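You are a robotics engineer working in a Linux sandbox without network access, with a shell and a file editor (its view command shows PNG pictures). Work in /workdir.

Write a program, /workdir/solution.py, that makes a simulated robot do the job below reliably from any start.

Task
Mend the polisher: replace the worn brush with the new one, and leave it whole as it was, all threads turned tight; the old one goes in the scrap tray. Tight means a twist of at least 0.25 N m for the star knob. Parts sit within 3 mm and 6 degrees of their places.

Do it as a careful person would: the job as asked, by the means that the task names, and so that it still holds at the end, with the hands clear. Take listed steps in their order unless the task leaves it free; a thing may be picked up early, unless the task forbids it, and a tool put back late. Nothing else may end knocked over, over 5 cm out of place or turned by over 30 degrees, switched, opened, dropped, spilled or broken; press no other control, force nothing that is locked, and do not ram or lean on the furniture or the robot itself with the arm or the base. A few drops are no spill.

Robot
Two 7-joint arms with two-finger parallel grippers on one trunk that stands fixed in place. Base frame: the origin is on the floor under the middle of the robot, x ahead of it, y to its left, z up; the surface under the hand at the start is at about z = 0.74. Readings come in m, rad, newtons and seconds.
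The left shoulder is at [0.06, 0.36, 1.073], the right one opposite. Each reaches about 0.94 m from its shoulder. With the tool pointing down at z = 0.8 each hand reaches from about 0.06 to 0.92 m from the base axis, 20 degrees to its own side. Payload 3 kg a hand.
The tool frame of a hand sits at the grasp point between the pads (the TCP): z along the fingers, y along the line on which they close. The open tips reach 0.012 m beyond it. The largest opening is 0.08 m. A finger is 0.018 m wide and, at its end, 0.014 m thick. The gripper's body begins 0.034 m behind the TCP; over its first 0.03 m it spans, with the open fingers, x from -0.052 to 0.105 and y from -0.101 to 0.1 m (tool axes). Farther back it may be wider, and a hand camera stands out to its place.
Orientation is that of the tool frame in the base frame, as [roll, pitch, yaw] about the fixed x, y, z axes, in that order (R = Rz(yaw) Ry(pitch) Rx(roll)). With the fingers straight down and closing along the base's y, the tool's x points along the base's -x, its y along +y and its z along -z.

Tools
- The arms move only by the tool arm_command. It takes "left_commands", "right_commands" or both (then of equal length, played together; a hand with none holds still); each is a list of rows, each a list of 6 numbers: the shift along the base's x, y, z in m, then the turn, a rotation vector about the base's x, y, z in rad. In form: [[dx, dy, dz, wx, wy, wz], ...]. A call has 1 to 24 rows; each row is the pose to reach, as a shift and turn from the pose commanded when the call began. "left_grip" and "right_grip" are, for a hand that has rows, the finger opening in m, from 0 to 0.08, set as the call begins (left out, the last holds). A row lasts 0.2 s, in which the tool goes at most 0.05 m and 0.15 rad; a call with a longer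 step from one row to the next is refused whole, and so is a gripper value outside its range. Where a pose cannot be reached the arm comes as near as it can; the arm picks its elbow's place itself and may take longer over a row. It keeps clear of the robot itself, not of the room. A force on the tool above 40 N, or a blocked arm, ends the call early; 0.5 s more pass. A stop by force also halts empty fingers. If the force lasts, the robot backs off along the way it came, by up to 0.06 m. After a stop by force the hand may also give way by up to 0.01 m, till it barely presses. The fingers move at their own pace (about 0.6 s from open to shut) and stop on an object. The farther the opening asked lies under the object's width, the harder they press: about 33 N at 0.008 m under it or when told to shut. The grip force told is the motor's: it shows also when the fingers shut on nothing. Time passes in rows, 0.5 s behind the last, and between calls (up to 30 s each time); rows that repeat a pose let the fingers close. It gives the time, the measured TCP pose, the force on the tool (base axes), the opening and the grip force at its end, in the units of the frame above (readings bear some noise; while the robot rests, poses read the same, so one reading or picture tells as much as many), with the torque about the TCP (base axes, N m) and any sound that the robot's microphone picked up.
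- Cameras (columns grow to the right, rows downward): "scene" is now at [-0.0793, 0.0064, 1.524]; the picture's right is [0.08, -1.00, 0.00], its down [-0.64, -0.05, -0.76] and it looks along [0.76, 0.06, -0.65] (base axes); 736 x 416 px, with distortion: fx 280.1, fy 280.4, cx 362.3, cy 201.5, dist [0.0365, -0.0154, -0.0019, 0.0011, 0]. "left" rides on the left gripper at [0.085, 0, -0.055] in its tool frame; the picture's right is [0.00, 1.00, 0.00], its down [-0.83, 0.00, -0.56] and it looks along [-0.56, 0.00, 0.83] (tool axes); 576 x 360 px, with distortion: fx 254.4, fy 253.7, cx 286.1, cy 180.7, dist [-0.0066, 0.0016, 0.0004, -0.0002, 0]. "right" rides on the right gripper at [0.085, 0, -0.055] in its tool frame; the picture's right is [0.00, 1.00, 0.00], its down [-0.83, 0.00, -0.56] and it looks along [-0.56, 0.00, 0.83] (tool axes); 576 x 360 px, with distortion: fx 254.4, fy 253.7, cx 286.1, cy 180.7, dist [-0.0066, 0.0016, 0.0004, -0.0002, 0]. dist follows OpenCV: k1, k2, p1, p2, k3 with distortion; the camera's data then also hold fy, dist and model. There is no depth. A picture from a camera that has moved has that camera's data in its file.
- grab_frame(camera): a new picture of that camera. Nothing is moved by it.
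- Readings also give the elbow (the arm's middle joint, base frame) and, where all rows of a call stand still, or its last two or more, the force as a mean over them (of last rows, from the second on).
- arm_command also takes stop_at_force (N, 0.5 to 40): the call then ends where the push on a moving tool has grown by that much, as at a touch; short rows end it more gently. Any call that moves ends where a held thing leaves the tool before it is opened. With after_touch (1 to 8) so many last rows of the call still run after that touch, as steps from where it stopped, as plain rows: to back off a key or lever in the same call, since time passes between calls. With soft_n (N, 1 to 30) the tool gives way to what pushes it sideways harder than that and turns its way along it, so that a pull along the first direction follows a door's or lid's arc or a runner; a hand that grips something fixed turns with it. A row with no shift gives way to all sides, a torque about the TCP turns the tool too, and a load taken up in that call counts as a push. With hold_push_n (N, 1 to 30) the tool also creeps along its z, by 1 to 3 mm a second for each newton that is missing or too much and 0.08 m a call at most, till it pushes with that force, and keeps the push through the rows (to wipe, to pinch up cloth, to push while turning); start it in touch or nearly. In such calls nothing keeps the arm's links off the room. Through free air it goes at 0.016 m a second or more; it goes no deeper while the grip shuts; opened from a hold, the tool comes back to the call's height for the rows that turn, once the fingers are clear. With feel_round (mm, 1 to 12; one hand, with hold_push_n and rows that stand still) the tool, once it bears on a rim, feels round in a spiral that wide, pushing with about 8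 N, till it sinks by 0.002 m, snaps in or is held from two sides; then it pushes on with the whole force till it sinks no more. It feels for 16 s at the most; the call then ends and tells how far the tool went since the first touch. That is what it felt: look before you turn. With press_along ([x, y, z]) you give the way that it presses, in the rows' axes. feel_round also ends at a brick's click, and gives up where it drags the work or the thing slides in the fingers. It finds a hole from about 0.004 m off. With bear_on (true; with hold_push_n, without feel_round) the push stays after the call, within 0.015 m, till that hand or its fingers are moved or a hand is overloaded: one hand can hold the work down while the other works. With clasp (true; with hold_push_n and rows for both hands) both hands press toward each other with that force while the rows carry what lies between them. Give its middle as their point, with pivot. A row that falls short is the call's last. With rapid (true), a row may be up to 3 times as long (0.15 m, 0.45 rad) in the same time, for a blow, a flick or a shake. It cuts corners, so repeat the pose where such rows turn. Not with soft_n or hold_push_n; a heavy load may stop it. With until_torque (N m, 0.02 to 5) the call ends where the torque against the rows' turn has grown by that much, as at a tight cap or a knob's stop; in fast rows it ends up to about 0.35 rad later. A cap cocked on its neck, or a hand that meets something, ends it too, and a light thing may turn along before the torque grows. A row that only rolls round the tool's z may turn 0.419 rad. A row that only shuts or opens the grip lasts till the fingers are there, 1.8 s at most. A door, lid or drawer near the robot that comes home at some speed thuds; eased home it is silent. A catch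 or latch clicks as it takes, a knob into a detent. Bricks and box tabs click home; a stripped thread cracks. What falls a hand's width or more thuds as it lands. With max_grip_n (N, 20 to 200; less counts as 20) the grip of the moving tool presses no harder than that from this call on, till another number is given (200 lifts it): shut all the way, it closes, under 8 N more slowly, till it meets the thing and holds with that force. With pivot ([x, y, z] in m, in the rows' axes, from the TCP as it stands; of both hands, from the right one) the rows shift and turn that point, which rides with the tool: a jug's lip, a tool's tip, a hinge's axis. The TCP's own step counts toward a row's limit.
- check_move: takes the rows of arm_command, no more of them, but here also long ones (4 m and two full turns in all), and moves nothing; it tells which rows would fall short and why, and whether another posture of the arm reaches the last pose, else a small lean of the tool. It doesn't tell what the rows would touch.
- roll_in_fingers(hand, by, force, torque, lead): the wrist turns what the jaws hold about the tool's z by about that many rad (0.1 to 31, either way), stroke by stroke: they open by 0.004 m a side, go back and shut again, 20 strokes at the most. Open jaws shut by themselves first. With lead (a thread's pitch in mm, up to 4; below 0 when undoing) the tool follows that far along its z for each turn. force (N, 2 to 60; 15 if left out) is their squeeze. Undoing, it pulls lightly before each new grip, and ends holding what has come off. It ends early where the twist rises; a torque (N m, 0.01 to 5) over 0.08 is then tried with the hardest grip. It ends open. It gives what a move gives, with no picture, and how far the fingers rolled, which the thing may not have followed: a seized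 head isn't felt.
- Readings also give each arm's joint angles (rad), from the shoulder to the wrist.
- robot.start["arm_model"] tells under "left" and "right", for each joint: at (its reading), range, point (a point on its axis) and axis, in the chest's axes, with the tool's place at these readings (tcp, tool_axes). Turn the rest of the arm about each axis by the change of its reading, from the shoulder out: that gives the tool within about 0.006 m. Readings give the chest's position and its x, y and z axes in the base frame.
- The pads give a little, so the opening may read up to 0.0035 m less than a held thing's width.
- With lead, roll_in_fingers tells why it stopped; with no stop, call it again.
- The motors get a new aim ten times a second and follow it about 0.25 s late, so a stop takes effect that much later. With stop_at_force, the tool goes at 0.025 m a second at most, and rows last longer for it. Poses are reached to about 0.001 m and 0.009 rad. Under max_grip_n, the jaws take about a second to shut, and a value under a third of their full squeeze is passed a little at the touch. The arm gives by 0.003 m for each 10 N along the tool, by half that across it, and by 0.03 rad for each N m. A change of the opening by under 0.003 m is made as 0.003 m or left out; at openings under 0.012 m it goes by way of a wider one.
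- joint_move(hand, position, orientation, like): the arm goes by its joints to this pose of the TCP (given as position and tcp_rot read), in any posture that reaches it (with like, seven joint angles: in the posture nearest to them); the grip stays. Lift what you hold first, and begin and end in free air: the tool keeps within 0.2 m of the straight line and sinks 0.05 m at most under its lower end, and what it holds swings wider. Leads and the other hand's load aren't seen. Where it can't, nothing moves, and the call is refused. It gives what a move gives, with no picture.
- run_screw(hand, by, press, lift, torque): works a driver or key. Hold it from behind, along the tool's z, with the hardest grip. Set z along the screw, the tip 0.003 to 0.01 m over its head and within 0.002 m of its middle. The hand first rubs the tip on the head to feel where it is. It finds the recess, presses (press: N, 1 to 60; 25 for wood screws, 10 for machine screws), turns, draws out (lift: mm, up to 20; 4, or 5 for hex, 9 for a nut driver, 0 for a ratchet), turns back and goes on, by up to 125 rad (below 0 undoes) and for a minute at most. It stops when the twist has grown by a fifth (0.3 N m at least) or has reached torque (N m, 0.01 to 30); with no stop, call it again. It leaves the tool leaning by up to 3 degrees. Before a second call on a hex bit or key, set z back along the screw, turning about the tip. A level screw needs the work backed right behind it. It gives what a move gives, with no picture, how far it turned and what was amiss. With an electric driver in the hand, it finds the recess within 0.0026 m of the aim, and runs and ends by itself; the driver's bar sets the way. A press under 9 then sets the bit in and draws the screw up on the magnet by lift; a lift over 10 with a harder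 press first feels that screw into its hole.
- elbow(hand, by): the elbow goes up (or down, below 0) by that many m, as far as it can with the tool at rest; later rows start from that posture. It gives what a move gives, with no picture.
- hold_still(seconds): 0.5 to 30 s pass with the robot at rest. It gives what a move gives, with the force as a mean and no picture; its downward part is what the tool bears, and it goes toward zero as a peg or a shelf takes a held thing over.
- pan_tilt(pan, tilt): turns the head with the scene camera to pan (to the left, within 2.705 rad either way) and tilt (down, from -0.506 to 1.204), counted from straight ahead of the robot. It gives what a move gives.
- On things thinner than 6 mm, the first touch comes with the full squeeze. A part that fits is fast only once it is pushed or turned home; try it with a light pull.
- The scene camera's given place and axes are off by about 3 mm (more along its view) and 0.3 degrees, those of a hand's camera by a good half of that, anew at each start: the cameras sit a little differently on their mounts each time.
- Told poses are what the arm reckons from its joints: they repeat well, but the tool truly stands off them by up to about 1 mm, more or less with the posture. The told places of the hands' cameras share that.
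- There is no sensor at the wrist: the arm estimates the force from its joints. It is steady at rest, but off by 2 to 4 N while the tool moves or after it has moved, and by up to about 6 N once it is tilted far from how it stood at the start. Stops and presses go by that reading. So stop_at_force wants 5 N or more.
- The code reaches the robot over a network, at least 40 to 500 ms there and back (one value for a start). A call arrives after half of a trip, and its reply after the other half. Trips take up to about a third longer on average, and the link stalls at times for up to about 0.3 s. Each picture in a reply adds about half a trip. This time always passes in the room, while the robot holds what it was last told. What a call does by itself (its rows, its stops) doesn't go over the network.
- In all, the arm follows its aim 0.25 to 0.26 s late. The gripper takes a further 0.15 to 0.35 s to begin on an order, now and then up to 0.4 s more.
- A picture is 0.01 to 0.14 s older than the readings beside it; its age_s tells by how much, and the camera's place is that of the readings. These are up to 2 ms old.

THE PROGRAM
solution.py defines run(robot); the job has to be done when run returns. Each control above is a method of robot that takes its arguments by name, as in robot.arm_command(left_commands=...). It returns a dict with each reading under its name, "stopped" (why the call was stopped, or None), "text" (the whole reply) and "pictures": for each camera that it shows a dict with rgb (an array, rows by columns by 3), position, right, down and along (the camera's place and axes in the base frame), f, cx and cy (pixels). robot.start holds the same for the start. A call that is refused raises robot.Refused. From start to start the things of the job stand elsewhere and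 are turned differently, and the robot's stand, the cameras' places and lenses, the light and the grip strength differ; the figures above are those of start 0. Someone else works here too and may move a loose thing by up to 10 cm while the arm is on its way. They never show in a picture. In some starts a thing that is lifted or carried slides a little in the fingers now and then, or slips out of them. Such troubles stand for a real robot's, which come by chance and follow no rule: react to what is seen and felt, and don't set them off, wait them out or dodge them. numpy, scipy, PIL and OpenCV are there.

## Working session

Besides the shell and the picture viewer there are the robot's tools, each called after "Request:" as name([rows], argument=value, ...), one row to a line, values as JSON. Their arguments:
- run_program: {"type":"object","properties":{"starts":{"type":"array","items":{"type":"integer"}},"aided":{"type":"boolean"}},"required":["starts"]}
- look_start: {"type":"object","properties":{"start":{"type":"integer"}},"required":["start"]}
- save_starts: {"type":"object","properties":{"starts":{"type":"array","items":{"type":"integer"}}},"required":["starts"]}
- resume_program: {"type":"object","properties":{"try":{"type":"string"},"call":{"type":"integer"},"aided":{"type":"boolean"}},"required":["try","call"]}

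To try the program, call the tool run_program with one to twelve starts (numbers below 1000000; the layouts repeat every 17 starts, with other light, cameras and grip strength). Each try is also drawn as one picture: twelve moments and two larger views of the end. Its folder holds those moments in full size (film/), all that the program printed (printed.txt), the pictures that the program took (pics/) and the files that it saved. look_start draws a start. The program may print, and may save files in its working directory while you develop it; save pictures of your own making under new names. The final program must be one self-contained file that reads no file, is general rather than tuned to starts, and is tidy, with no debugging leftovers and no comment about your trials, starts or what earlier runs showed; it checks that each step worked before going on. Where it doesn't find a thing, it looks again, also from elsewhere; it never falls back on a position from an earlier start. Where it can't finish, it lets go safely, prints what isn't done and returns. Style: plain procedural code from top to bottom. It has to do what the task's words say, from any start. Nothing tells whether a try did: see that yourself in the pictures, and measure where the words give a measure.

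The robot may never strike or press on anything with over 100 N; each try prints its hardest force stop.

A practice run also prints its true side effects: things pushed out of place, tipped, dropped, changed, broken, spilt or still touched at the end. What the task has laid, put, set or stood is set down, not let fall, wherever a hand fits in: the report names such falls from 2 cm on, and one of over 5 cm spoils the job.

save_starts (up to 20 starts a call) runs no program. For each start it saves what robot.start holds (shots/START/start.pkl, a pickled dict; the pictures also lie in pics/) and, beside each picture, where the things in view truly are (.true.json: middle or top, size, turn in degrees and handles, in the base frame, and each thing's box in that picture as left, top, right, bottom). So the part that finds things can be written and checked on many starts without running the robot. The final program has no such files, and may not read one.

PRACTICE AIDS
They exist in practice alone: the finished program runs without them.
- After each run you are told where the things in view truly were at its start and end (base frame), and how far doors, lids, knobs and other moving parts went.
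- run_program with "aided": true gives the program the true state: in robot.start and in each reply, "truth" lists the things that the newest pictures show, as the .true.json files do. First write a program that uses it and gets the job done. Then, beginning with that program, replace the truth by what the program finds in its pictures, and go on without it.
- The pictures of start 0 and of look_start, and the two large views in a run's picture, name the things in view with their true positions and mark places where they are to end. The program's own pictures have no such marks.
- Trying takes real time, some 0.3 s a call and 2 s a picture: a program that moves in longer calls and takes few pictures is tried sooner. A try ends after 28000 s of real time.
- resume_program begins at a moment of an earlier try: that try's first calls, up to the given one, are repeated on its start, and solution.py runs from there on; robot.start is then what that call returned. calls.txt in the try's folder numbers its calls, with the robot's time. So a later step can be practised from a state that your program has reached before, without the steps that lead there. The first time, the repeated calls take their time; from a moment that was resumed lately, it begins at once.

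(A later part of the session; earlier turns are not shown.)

View /workdir/runs/042_start527/film.png

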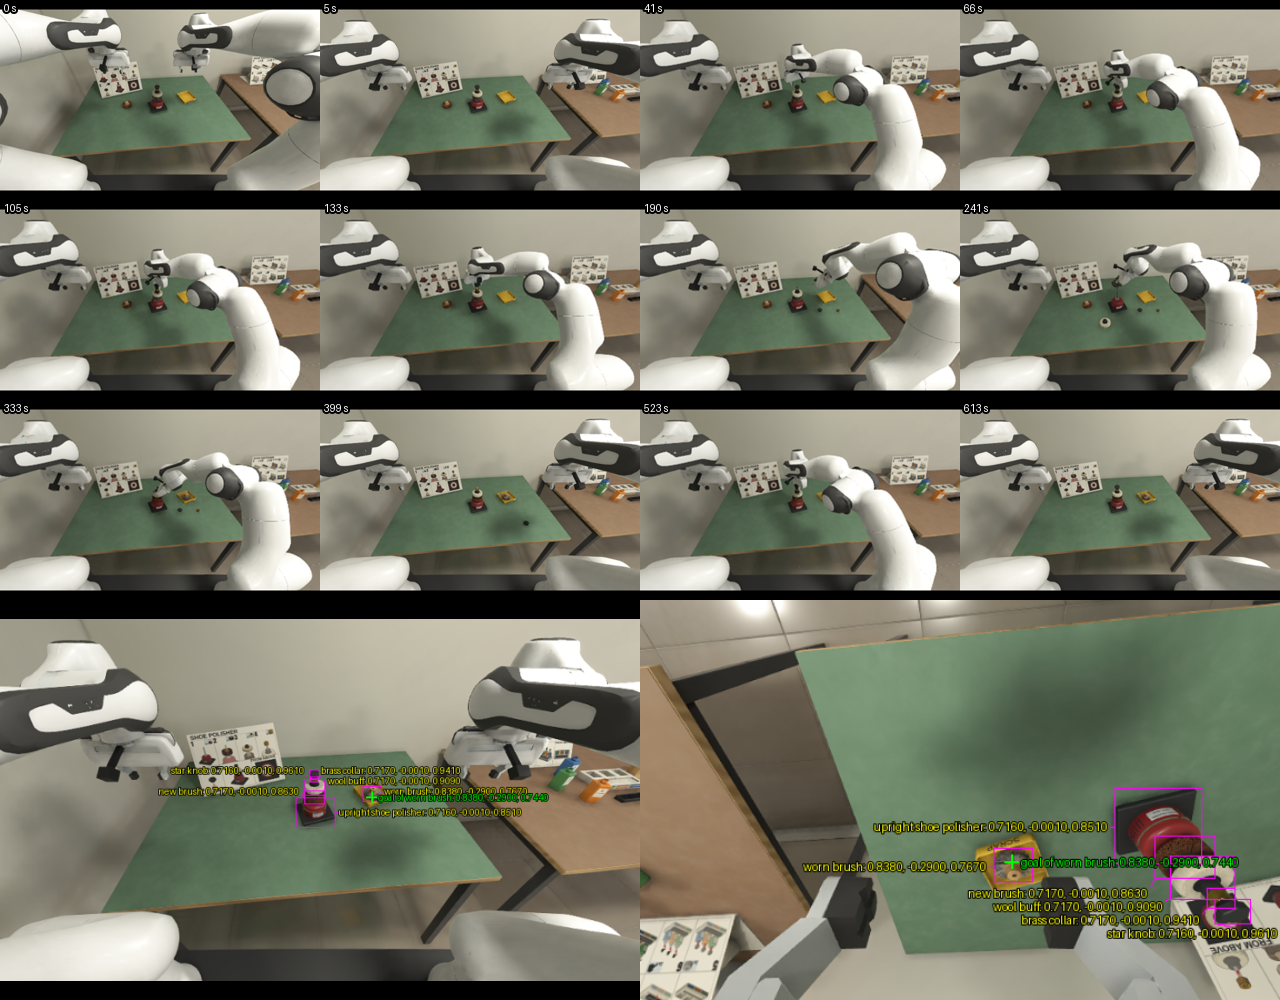

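Request:
run_program(starts=[534,535,536,537,538,539,540,541,542,543,544,545])

```text
start 534: the program ran to its end; ended at 552 s after 298 calls; force stops 0; side effects: none; picture: runs/043_start534/film.png
truly, at the start (base frame, m): upright shoe polisher middle [0.765, 0.002, 0.851], turned -86.0 degrees; new brush middle [0.749, 0.206, 0.763], turned -179.0 degrees; wool buff middle [0.765, 0.002, 0.909], turned -86.0 degrees; brass collar middle [0.765, 0.002, 0.941], turned -86.0 degrees; star knob middle [0.765, 0.002, 0.961], turned -86.0 degrees; worn brush middle [0.765, 0.002, 0.863], turned -86.0 degrees; shine scrap top [0.715, -0.229, 0.744], turned -105.0 degrees
truly, at the end (base frame, m): upright shoe polisher middle [0.765, 0.001, 0.851], turned -87.0 degrees; new brush middle [0.765, 0.001, 0.863], turned 151.0 degrees; wool buff middle [0.765, 0.001, 0.909], turned -78.0 degrees; brass collar middle [0.765, 0.001, 0.941], turned -58.0 degrees; star knob middle [0.765, 0.001, 0.961], turned 96.0 degrees; worn brush middle [0.714, -0.227, 0.767], turned -81.0 degrees; shine scrap top [0.715, -0.229, 0.744], turned -105.0 degrees
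Trouble: the right hand fell short.
Done: the new brush is on, the knob is tight and the worn brush lies in the scrap tray.

start 535: the program ran to its end; ended at 526 s after 304 calls; force stops 0; side effects: none; picture: runs/043_start535/film.png
truly, at the start (base frame, m): upright shoe polisher middle [0.714, -0.037, 0.851], turned -122.0 degrees; new brush middle [0.646, 0.195, 0.763], turned 1.0 degrees; wool buff middle [0.714, -0.037, 0.909], turned -122.0 degrees; brass collar middle [0.714, -0.037, 0.941], turned -122.0 degrees; star knob middle [0.714, -0.037, 0.961], turned -122.0 degrees; worn brush middle [0.714, -0.037, 0.863], turned -122.0 degrees; shine scrap top [0.926, -0.259, 0.744], turned -49.0 degrees
truly, at the end (base frame, m): upright shoe polisher middle [0.714, -0.036, 0.851], turned -123.0 degrees; new brush middle [0.714, -0.036, 0.863], turned 1.0 degrees; wool buff middle [0.714, -0.035, 0.909], turned -124.0 degrees; brass collar middle [0.714, -0.036, 0.941], turned -137.0 degrees; star knob middle [0.714, -0.036, 0.961], turned -21.0 degrees; worn brush middle [0.929, -0.258, 0.767], turned -137.0 degrees; shine scrap top [0.926, -0.259, 0.744], turned -49.0 degrees
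Done: the new brush is on, the knob is tight and the worn brush lies in the scrap tray.

start 536: the program ran to its end; ended at 572 s after 306 calls; force stops 0; side effects: none; picture: runs/043_start536/film.png
truly, at the start (base frame, m): upright shoe polisher middle [0.679, -0.032, 0.851], turned -60.0 degrees; new brush middle [0.691, 0.215, 0.763], turned -15.0 degrees; wool buff middle [0.679, -0.032, 0.909], turned -60.0 degrees; brass collar middle [0.679, -0.032, 0.941], turned -60.0 degrees; star knob middle [0.679, -0.032, 0.961], turned -60.0 degrees; worn brush middle [0.679, -0.032, 0.863], turned -60.0 degrees; shine scrap top [0.905, -0.204, 0.744], turned -70.0 degrees
truly, at the end (base frame, m): upright shoe polisher middle [0.679, -0.032, 0.851], turned -61.0 degrees; new brush middle [0.679, -0.032, 0.863], turned -45.0 degrees; wool buff middle [0.679, -0.031, 0.909], turned -47.0 degrees; brass collar middle [0.679, -0.031, 0.941], turned -45.0 degrees; star knob middle [0.679, -0.032, 0.961], turned 47.0 degrees; worn brush middle [0.907, -0.204, 0.767], turned -57.0 degrees; shine scrap top [0.905, -0.204, 0.744], turned -70.0 degrees
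Done: the new brush is on, the knob is tight and the worn brush lies in the scrap tray.

start 537: the program ran to its end; ended at 580 s after 294 calls; force stops 0; side effects: none; picture: runs/043_start537/film.png
truly, at the start (base frame, m): upright shoe polisher middle [0.676, -0.038, 0.851], turned -99.0 degrees; new brush middle [0.785, 0.144, 0.763], turned -72.0 degrees; wool buff middle [0.676, -0.038, 0.909], turned -99.0 degrees; brass collar middle [0.676, -0.038, 0.941], turned -99.0 degrees; star knob middle [0.676, -0.038, 0.961], turned -99.0 degrees; worn brush middle [0.676, -0.038, 0.863], turned -99.0 degrees; shine scrap top [0.792, -0.36, 0.744], turned -85.0 degrees
truly, at the end (base frame, m): upright shoe polisher middle [0.676, -0.038, 0.851], turned -99.0 degrees; new brush middle [0.676, -0.039, 0.863], turned -88.0 degrees; wool buff middle [0.676, -0.038, 0.909], turned -100.0 degrees; brass collar middle [0.676, -0.038, 0.941], turned -99.0 degrees; star knob middle [0.676, -0.038, 0.961], turned 21.0 degrees; worn brush middle [0.794, -0.358, 0.767], turned -129.0 degrees; shine scrap top [0.792, -0.36, 0.744], turned -85.0 degrees
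Done: the new brush is on, the knob is tight and the worn brush lies in the scrap tray.

start 538: the program ran to its end; ended at 510 s after 291 calls; force stops 0; side effects: none; picture: runs/043_start538/film.png
truly, at the start (base frame, m): upright shoe polisher middle [0.62, 0.013, 0.851], turned -135.0 degrees; new brush middle [0.65, 0.222, 0.763], turned -34.0 degrees; wool buff middle [0.62, 0.013, 0.909], turned -135.0 degrees; brass collar middle [0.62, 0.013, 0.941], turned -135.0 degrees; star knob middle [0.62, 0.013, 0.961], turned -135.0 degrees; worn brush middle [0.62, 0.013, 0.863], turned -135.0 degrees; shine scrap top [0.756, -0.218, 0.744], turned -114.0 degrees; scrap tray middle [0.756, -0.218, 0.755], turned -114.0 degrees
truly, at the end (base frame, m): upright shoe polisher middle [0.621, 0.013, 0.851], turned -135.0 degrees; new brush middle [0.621, 0.013, 0.863], turned -50.0 degrees; wool buff middle [0.621, 0.013, 0.909], turned -180.0 degrees; brass collar middle [0.621, 0.013, 0.941], turned -133.0 degrees; star knob middle [0.621, 0.013, 0.961], turned -42.0 degrees; worn brush middle [0.757, -0.214, 0.767], turned -165.0 degrees; shine scrap top [0.756, -0.218, 0.744], turned -114.0 degrees
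Done: the new brush is on, the knob is tight and the worn brush lies in the scrap tray.

start 539: the program ran to its end; ended at 600 s after 293 calls; force stops 0; side effects: none; picture: runs/043_start539/film.png
truly, at the start (base frame, m): upright shoe polisher middle [0.691, 0.164, 0.851], turned -95.0 degrees; new brush middle [0.695, -0.012, 0.763], turned 9.0 degrees; wool buff middle [0.691, 0.164, 0.909], turned -95.0 degrees; brass collar middle [0.691, 0.164, 0.941], turned -95.0 degrees; star knob middle [0.691, 0.164, 0.961], turned -95.0 degrees; worn brush middle [0.691, 0.164, 0.863], turned -95.0 degrees; shine scrap top [0.73, -0.248, 0.744], turned -120.0 degrees
truly, at the end (base frame, m): upright shoe polisher middle [0.691, 0.164, 0.851], turned -96.0 degrees; new brush middle [0.691, 0.164, 0.863], turned 39.0 degrees; wool buff middle [0.691, 0.164, 0.909], turned -97.0 degrees; brass collar middle [0.691, 0.164, 0.941], turned -94.0 degrees; star knob middle [0.691, 0.164, 0.961], turned 21.0 degrees; worn brush middle [0.731, -0.251, 0.767], turned -156.0 degrees; shine scrap top [0.73, -0.248, 0.744], turned -120.0 degrees
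Done: the new brush is on, the knob is tight and the worn brush lies in the scrap tray.

start 540: the program ran to its end; ended at 675 s after 348 calls; force stops 0; side effects: none; picture: runs/043_start540/film.png
truly, at the start (base frame, m): upright shoe polisher middle [0.621, 0.088, 0.851], turned -75.0 degrees; new brush middle [0.807, 0.306, 0.763], turned -46.0 degrees; wool buff middle [0.621, 0.088, 0.909], turned -75.0 degrees; brass collar middle [0.621, 0.088, 0.941], turned -75.0 degrees; star knob middle [0.621, 0.088, 0.961], turned -75.0 degrees; worn brush middle [0.621, 0.088, 0.863], turned -75.0 degrees; shine scrap top [0.698, -0.111, 0.744], turned -112.0 degrees; scrap tray middle [0.698, -0.111, 0.755], turned -112.0 degrees
truly, at the end (base frame, m): upright shoe polisher middle [0.621, 0.088, 0.851], turned -76.0 degrees; new brush middle [0.622, 0.088, 0.863], turned -92.0 degrees; wool buff middle [0.621, 0.088, 0.909], turned -61.0 degrees; brass collar middle [0.622, 0.088, 0.941], turned -63.0 degrees; star knob middle [0.621, 0.088, 0.961], turned -144.0 degrees; worn brush middle [0.698, -0.109, 0.767], turned -90.0 degrees; shine scrap top [0.698, -0.111, 0.744], turned -112.0 degrees
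Trouble: the star knob slipped from the fingers.
Done: the new brush is on, the knob is tight and the worn brush lies in the scrap tray.

start 541: the program ran to its end; ended at 572 s after 306 calls; force stops 0; side effects: none; picture: runs/043_start541/film.png
truly, at the start (base frame, m): upright shoe polisher middle [0.738, -0.112, 0.851], turned -114.0 degrees; new brush middle [0.726, 0.077, 0.763], turned -153.0 degrees; wool buff middle [0.738, -0.112, 0.909], turned -114.0 degrees; brass collar middle [0.738, -0.112, 0.941], turned -114.0 degrees; star knob middle [0.738, -0.112, 0.961], turned -114.0 degrees; worn brush middle [0.738, -0.112, 0.863], turned -114.0 degrees; shine scrap top [0.67, -0.307, 0.744], turned -90.0 degrees
truly, at the end (base frame, m): upright shoe polisher middle [0.738, -0.114, 0.851], turned -115.0 degrees; new brush middle [0.739, -0.114, 0.863], turned -158.0 degrees; wool buff middle [0.738, -0.114, 0.909], turned -135.0 degrees; brass collar middle [0.738, -0.113, 0.941], turned -115.0 degrees; star knob middle [0.738, -0.114, 0.961], turned -23.0 degrees; worn brush middle [0.671, -0.303, 0.767], turned -121.0 degrees; shine scrap top [0.67, -0.307, 0.744], turned -90.0 degrees
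Trouble: the worn brush slipped from the fingers.
Done: the new brush is on, the knob is tight and the worn brush lies in the scrap tray.

start 542: the program ran to its end; ended at 532 s after 293 calls; force stops 0; side effects: none; picture: runs/043_start542/film.png
truly, at the start (base frame, m): upright shoe polisher middle [0.774, -0.163, 0.851], turned -39.0 degrees; new brush middle [0.798, 0.053, 0.763], turned 85.0 degrees; wool buff middle [0.774, -0.163, 0.909], turned -39.0 degrees; brass collar middle [0.774, -0.163, 0.941], turned -39.0 degrees; star knob middle [0.774, -0.163, 0.961], turned -39.0 degrees; worn brush middle [0.774, -0.163, 0.863], turned -39.0 degrees; shine scrap top [0.716, -0.401, 0.744], turned -129.0 degrees
truly, at the end (base frame, m): upright shoe polisher middle [0.774, -0.164, 0.851], turned -39.0 degrees; new brush middle [0.774, -0.163, 0.863], turned 40.0 degrees; wool buff middle [0.774, -0.164, 0.909], turned -50.0 degrees; brass collar middle [0.774, -0.164, 0.941], turned -48.0 degrees; star knob middle [0.774, -0.164, 0.961], turned 68.0 degrees; worn brush middle [0.719, -0.403, 0.767], turned -69.0 degrees; shine scrap top [0.716, -0.401, 0.744], turned -129.0 degrees
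Done: the new brush is on, the knob is tight and the worn brush lies in the scrap tray.

start 543: the program ran to its end; ended at 541 s after 296 calls; force stops 0; side effects: none; picture: runs/043_start543/film.png
truly, at the start (base frame, m): upright shoe polisher middle [0.717, -0.187, 0.851], turned -61.0 degrees; new brush middle [0.79, 0.0, 0.763], turned 78.0 degrees; wool buff middle [0.717, -0.187, 0.909], turned -61.0 degrees; brass collar middle [0.717, -0.187, 0.941], turned -61.0 degrees; star knob middle [0.717, -0.187, 0.961], turned -61.0 degrees; worn brush middle [0.717, -0.187, 0.863], turned -61.0 degrees; shine scrap top [0.646, -0.381, 0.744], turned -85.0 degrees
truly, at the end (base frame, m): upright shoe polisher middle [0.717, -0.187, 0.851], turned -62.0 degrees; new brush middle [0.718, -0.187, 0.863], turned 59.0 degrees; wool buff middle [0.718, -0.187, 0.909], turned -64.0 degrees; brass collar middle [0.718, -0.187, 0.941], turned -62.0 degrees; star knob middle [0.717, -0.187, 0.961], turned 51.0 degrees; worn brush middle [0.647, -0.38, 0.767], turned -82.0 degrees; shine scrap top [0.646, -0.381, 0.744], turned -85.0 degrees
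Done: the new brush is on, the knob is tight and the worn brush lies in the scrap tray.

start 544: the program ran to its end; ended at 575 s after 311 calls; force stops 0; side effects: none; picture: runs/043_start544/film.png
truly, at the start (base frame, m): upright shoe polisher middle [0.716, -0.001, 0.851], turned -71.0 degrees; new brush middle [0.731, 0.28, 0.763], turned 139.0 degrees; wool buff middle [0.716, -0.001, 0.909], turned -71.0 degrees; brass collar middle [0.716, -0.001, 0.941], turned -71.0 degrees; star knob middle [0.716, -0.001, 0.961], turned -71.0 degrees; worn brush middle [0.716, -0.001, 0.863], turned -71.0 degrees; shine scrap top [0.838, -0.29, 0.744], turned -67.0 degrees; scrap tray middle [0.838, -0.29, 0.755], turned -67.0 degrees
truly, at the end (base frame, m): upright shoe polisher middle [0.719, 0.003, 0.851], turned -74.0 degrees; new brush middle [0.719, 0.002, 0.863], turned 106.0 degrees; wool buff middle [0.719, 0.003, 0.909], turned -120.0 degrees; brass collar middle [0.719, 0.003, 0.941], turned -81.0 degrees; star knob middle [0.719, 0.003, 0.961], turned 23.0 degrees; worn brush middle [0.84, -0.286, 0.767], turned -96.0 degrees; shine scrap top [0.838, -0.29, 0.744], turned -67.0 degrees
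Trouble: the worn brush slipped from the fingers.
Done: the new brush is on, the knob is tight and the worn brush lies in the scrap tray.

start 545: the program ran to its end; ended at 560 s after 316 calls; force stops 0; side effects: none; picture: runs/043_start545/film.png
truly, at the start (base frame, m): upright shoe polisher middle [0.669, -0.052, 0.851], turned -92.0 degrees; new brush middle [0.701, 0.145, 0.763], turned -148.0 degrees; wool buff middle [0.669, -0.052, 0.909], turned -92.0 degrees; brass collar middle [0.669, -0.052, 0.941], turned -92.0 degrees; star knob middle [0.669, -0.052, 0.961], turned -92.0 degrees; worn brush middle [0.669, -0.052, 0.863], turned -92.0 degrees; shine scrap top [0.721, -0.312, 0.744], turned -67.0 degrees; scrap tray middle [0.721, -0.312, 0.755], turned -67.0 degrees
truly, at the end (base frame, m): upright shoe polisher middle [0.669, -0.052, 0.851], turned -92.0 degrees; new brush middle [0.669, -0.052, 0.863], turned -163.0 degrees; wool buff middle [0.669, -0.052, 0.909], turned -92.0 degrees; brass collar middle [0.669, -0.052, 0.941], turned -109.0 degrees; star knob middle [0.669, -0.052, 0.961], turned 2.0 degrees; worn brush middle [0.723, -0.313, 0.767], turned -122.0 degrees; shine scrap top [0.721, -0.312, 0.744], turned -67.0 degrees
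Done: the new brush is on, the knob is tight and the worn brush lies in the scrap tray.
```

View /workdir/runs/043_start540/film.png

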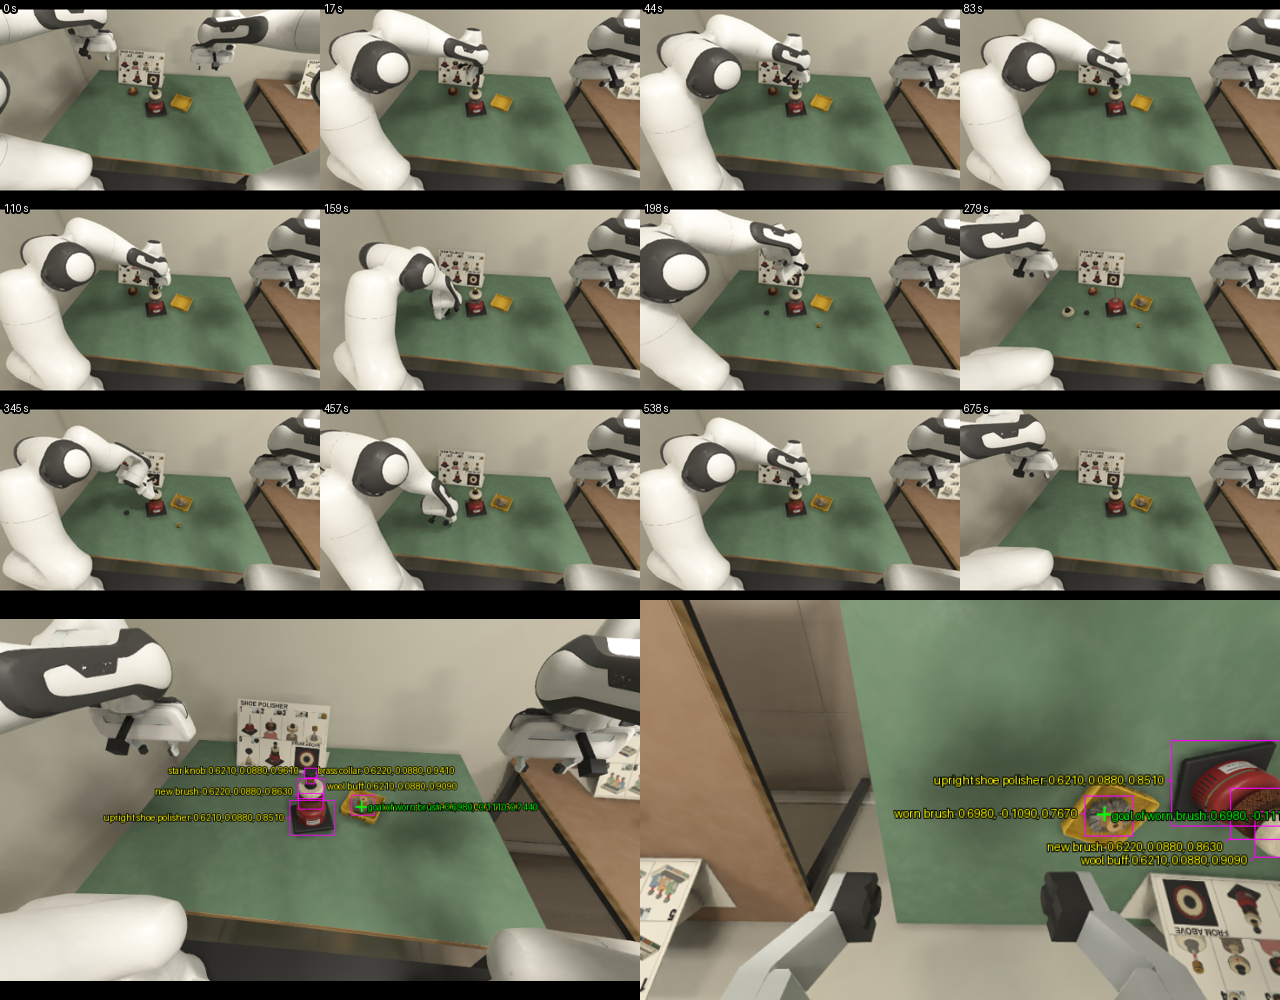

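```bash
cd /workdir && md5sum solution.py runs/043_start545/solution.py runs/042_start522/solution.py; grep -n "print(\|open(\|import \|truth" solution.py; cat runs/04[23]_*/printed.txt | sort | uniq -c; python3 - <<'E'
import ast,re
src=open('/workdir/solution.py').read(); t=ast.parse(src)
names=[n.name for n in t.body if isinstance(n,(ast.FunctionDef,ast.ClassDef))]+[x.id for n in t.body if isinstance(n,ast.Assign) for tg in n.targets for x in ast.walk(tg) if isinstance(x,ast.Name)]
print('unused:',[n for n in names if len(re.findall(r'\b'+n+r'\b',src))<2])
E
```

```text
36cd4cdad0616425eaa7d90be6a65b69  solution.py
36cd4cdad0616425eaa7d90be6a65b69  runs/043_start545/solution.py
36cd4cdad0616425eaa7d90be6a65b69  runs/042_start522/solution.py
2:import itertools
4:import cv2
5:import numpy as np
6:from scipy.spatial.transform import Rotation
1036:            print(f"Trouble: {trouble}.")
1059:        print("Done: the new brush is on, the knob is tight and the worn brush lies in the scrap tray.")
1061:        print(f"Not done ({trouble}): " + ", ".join(f"{name} to the {goal}" for name, goal in undone) + ".")
1066:        print(f"Not done ({trouble}): taking the hands clear.")
     24 Done: the new brush is on, the knob is tight and the worn brush lies in the scrap tray.
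      1 Trouble: the brass collar slipped from the fingers.
      1 Trouble: the polisher lies elsewhere than expected.
      1 Trouble: the right hand fell short.
      1 Trouble: the star knob lies elsewhere than expected.
      2 Trouble: the star knob slipped from the fingers.
      2 Trouble: the worn brush slipped from the fingers.
unused: ['run']
```

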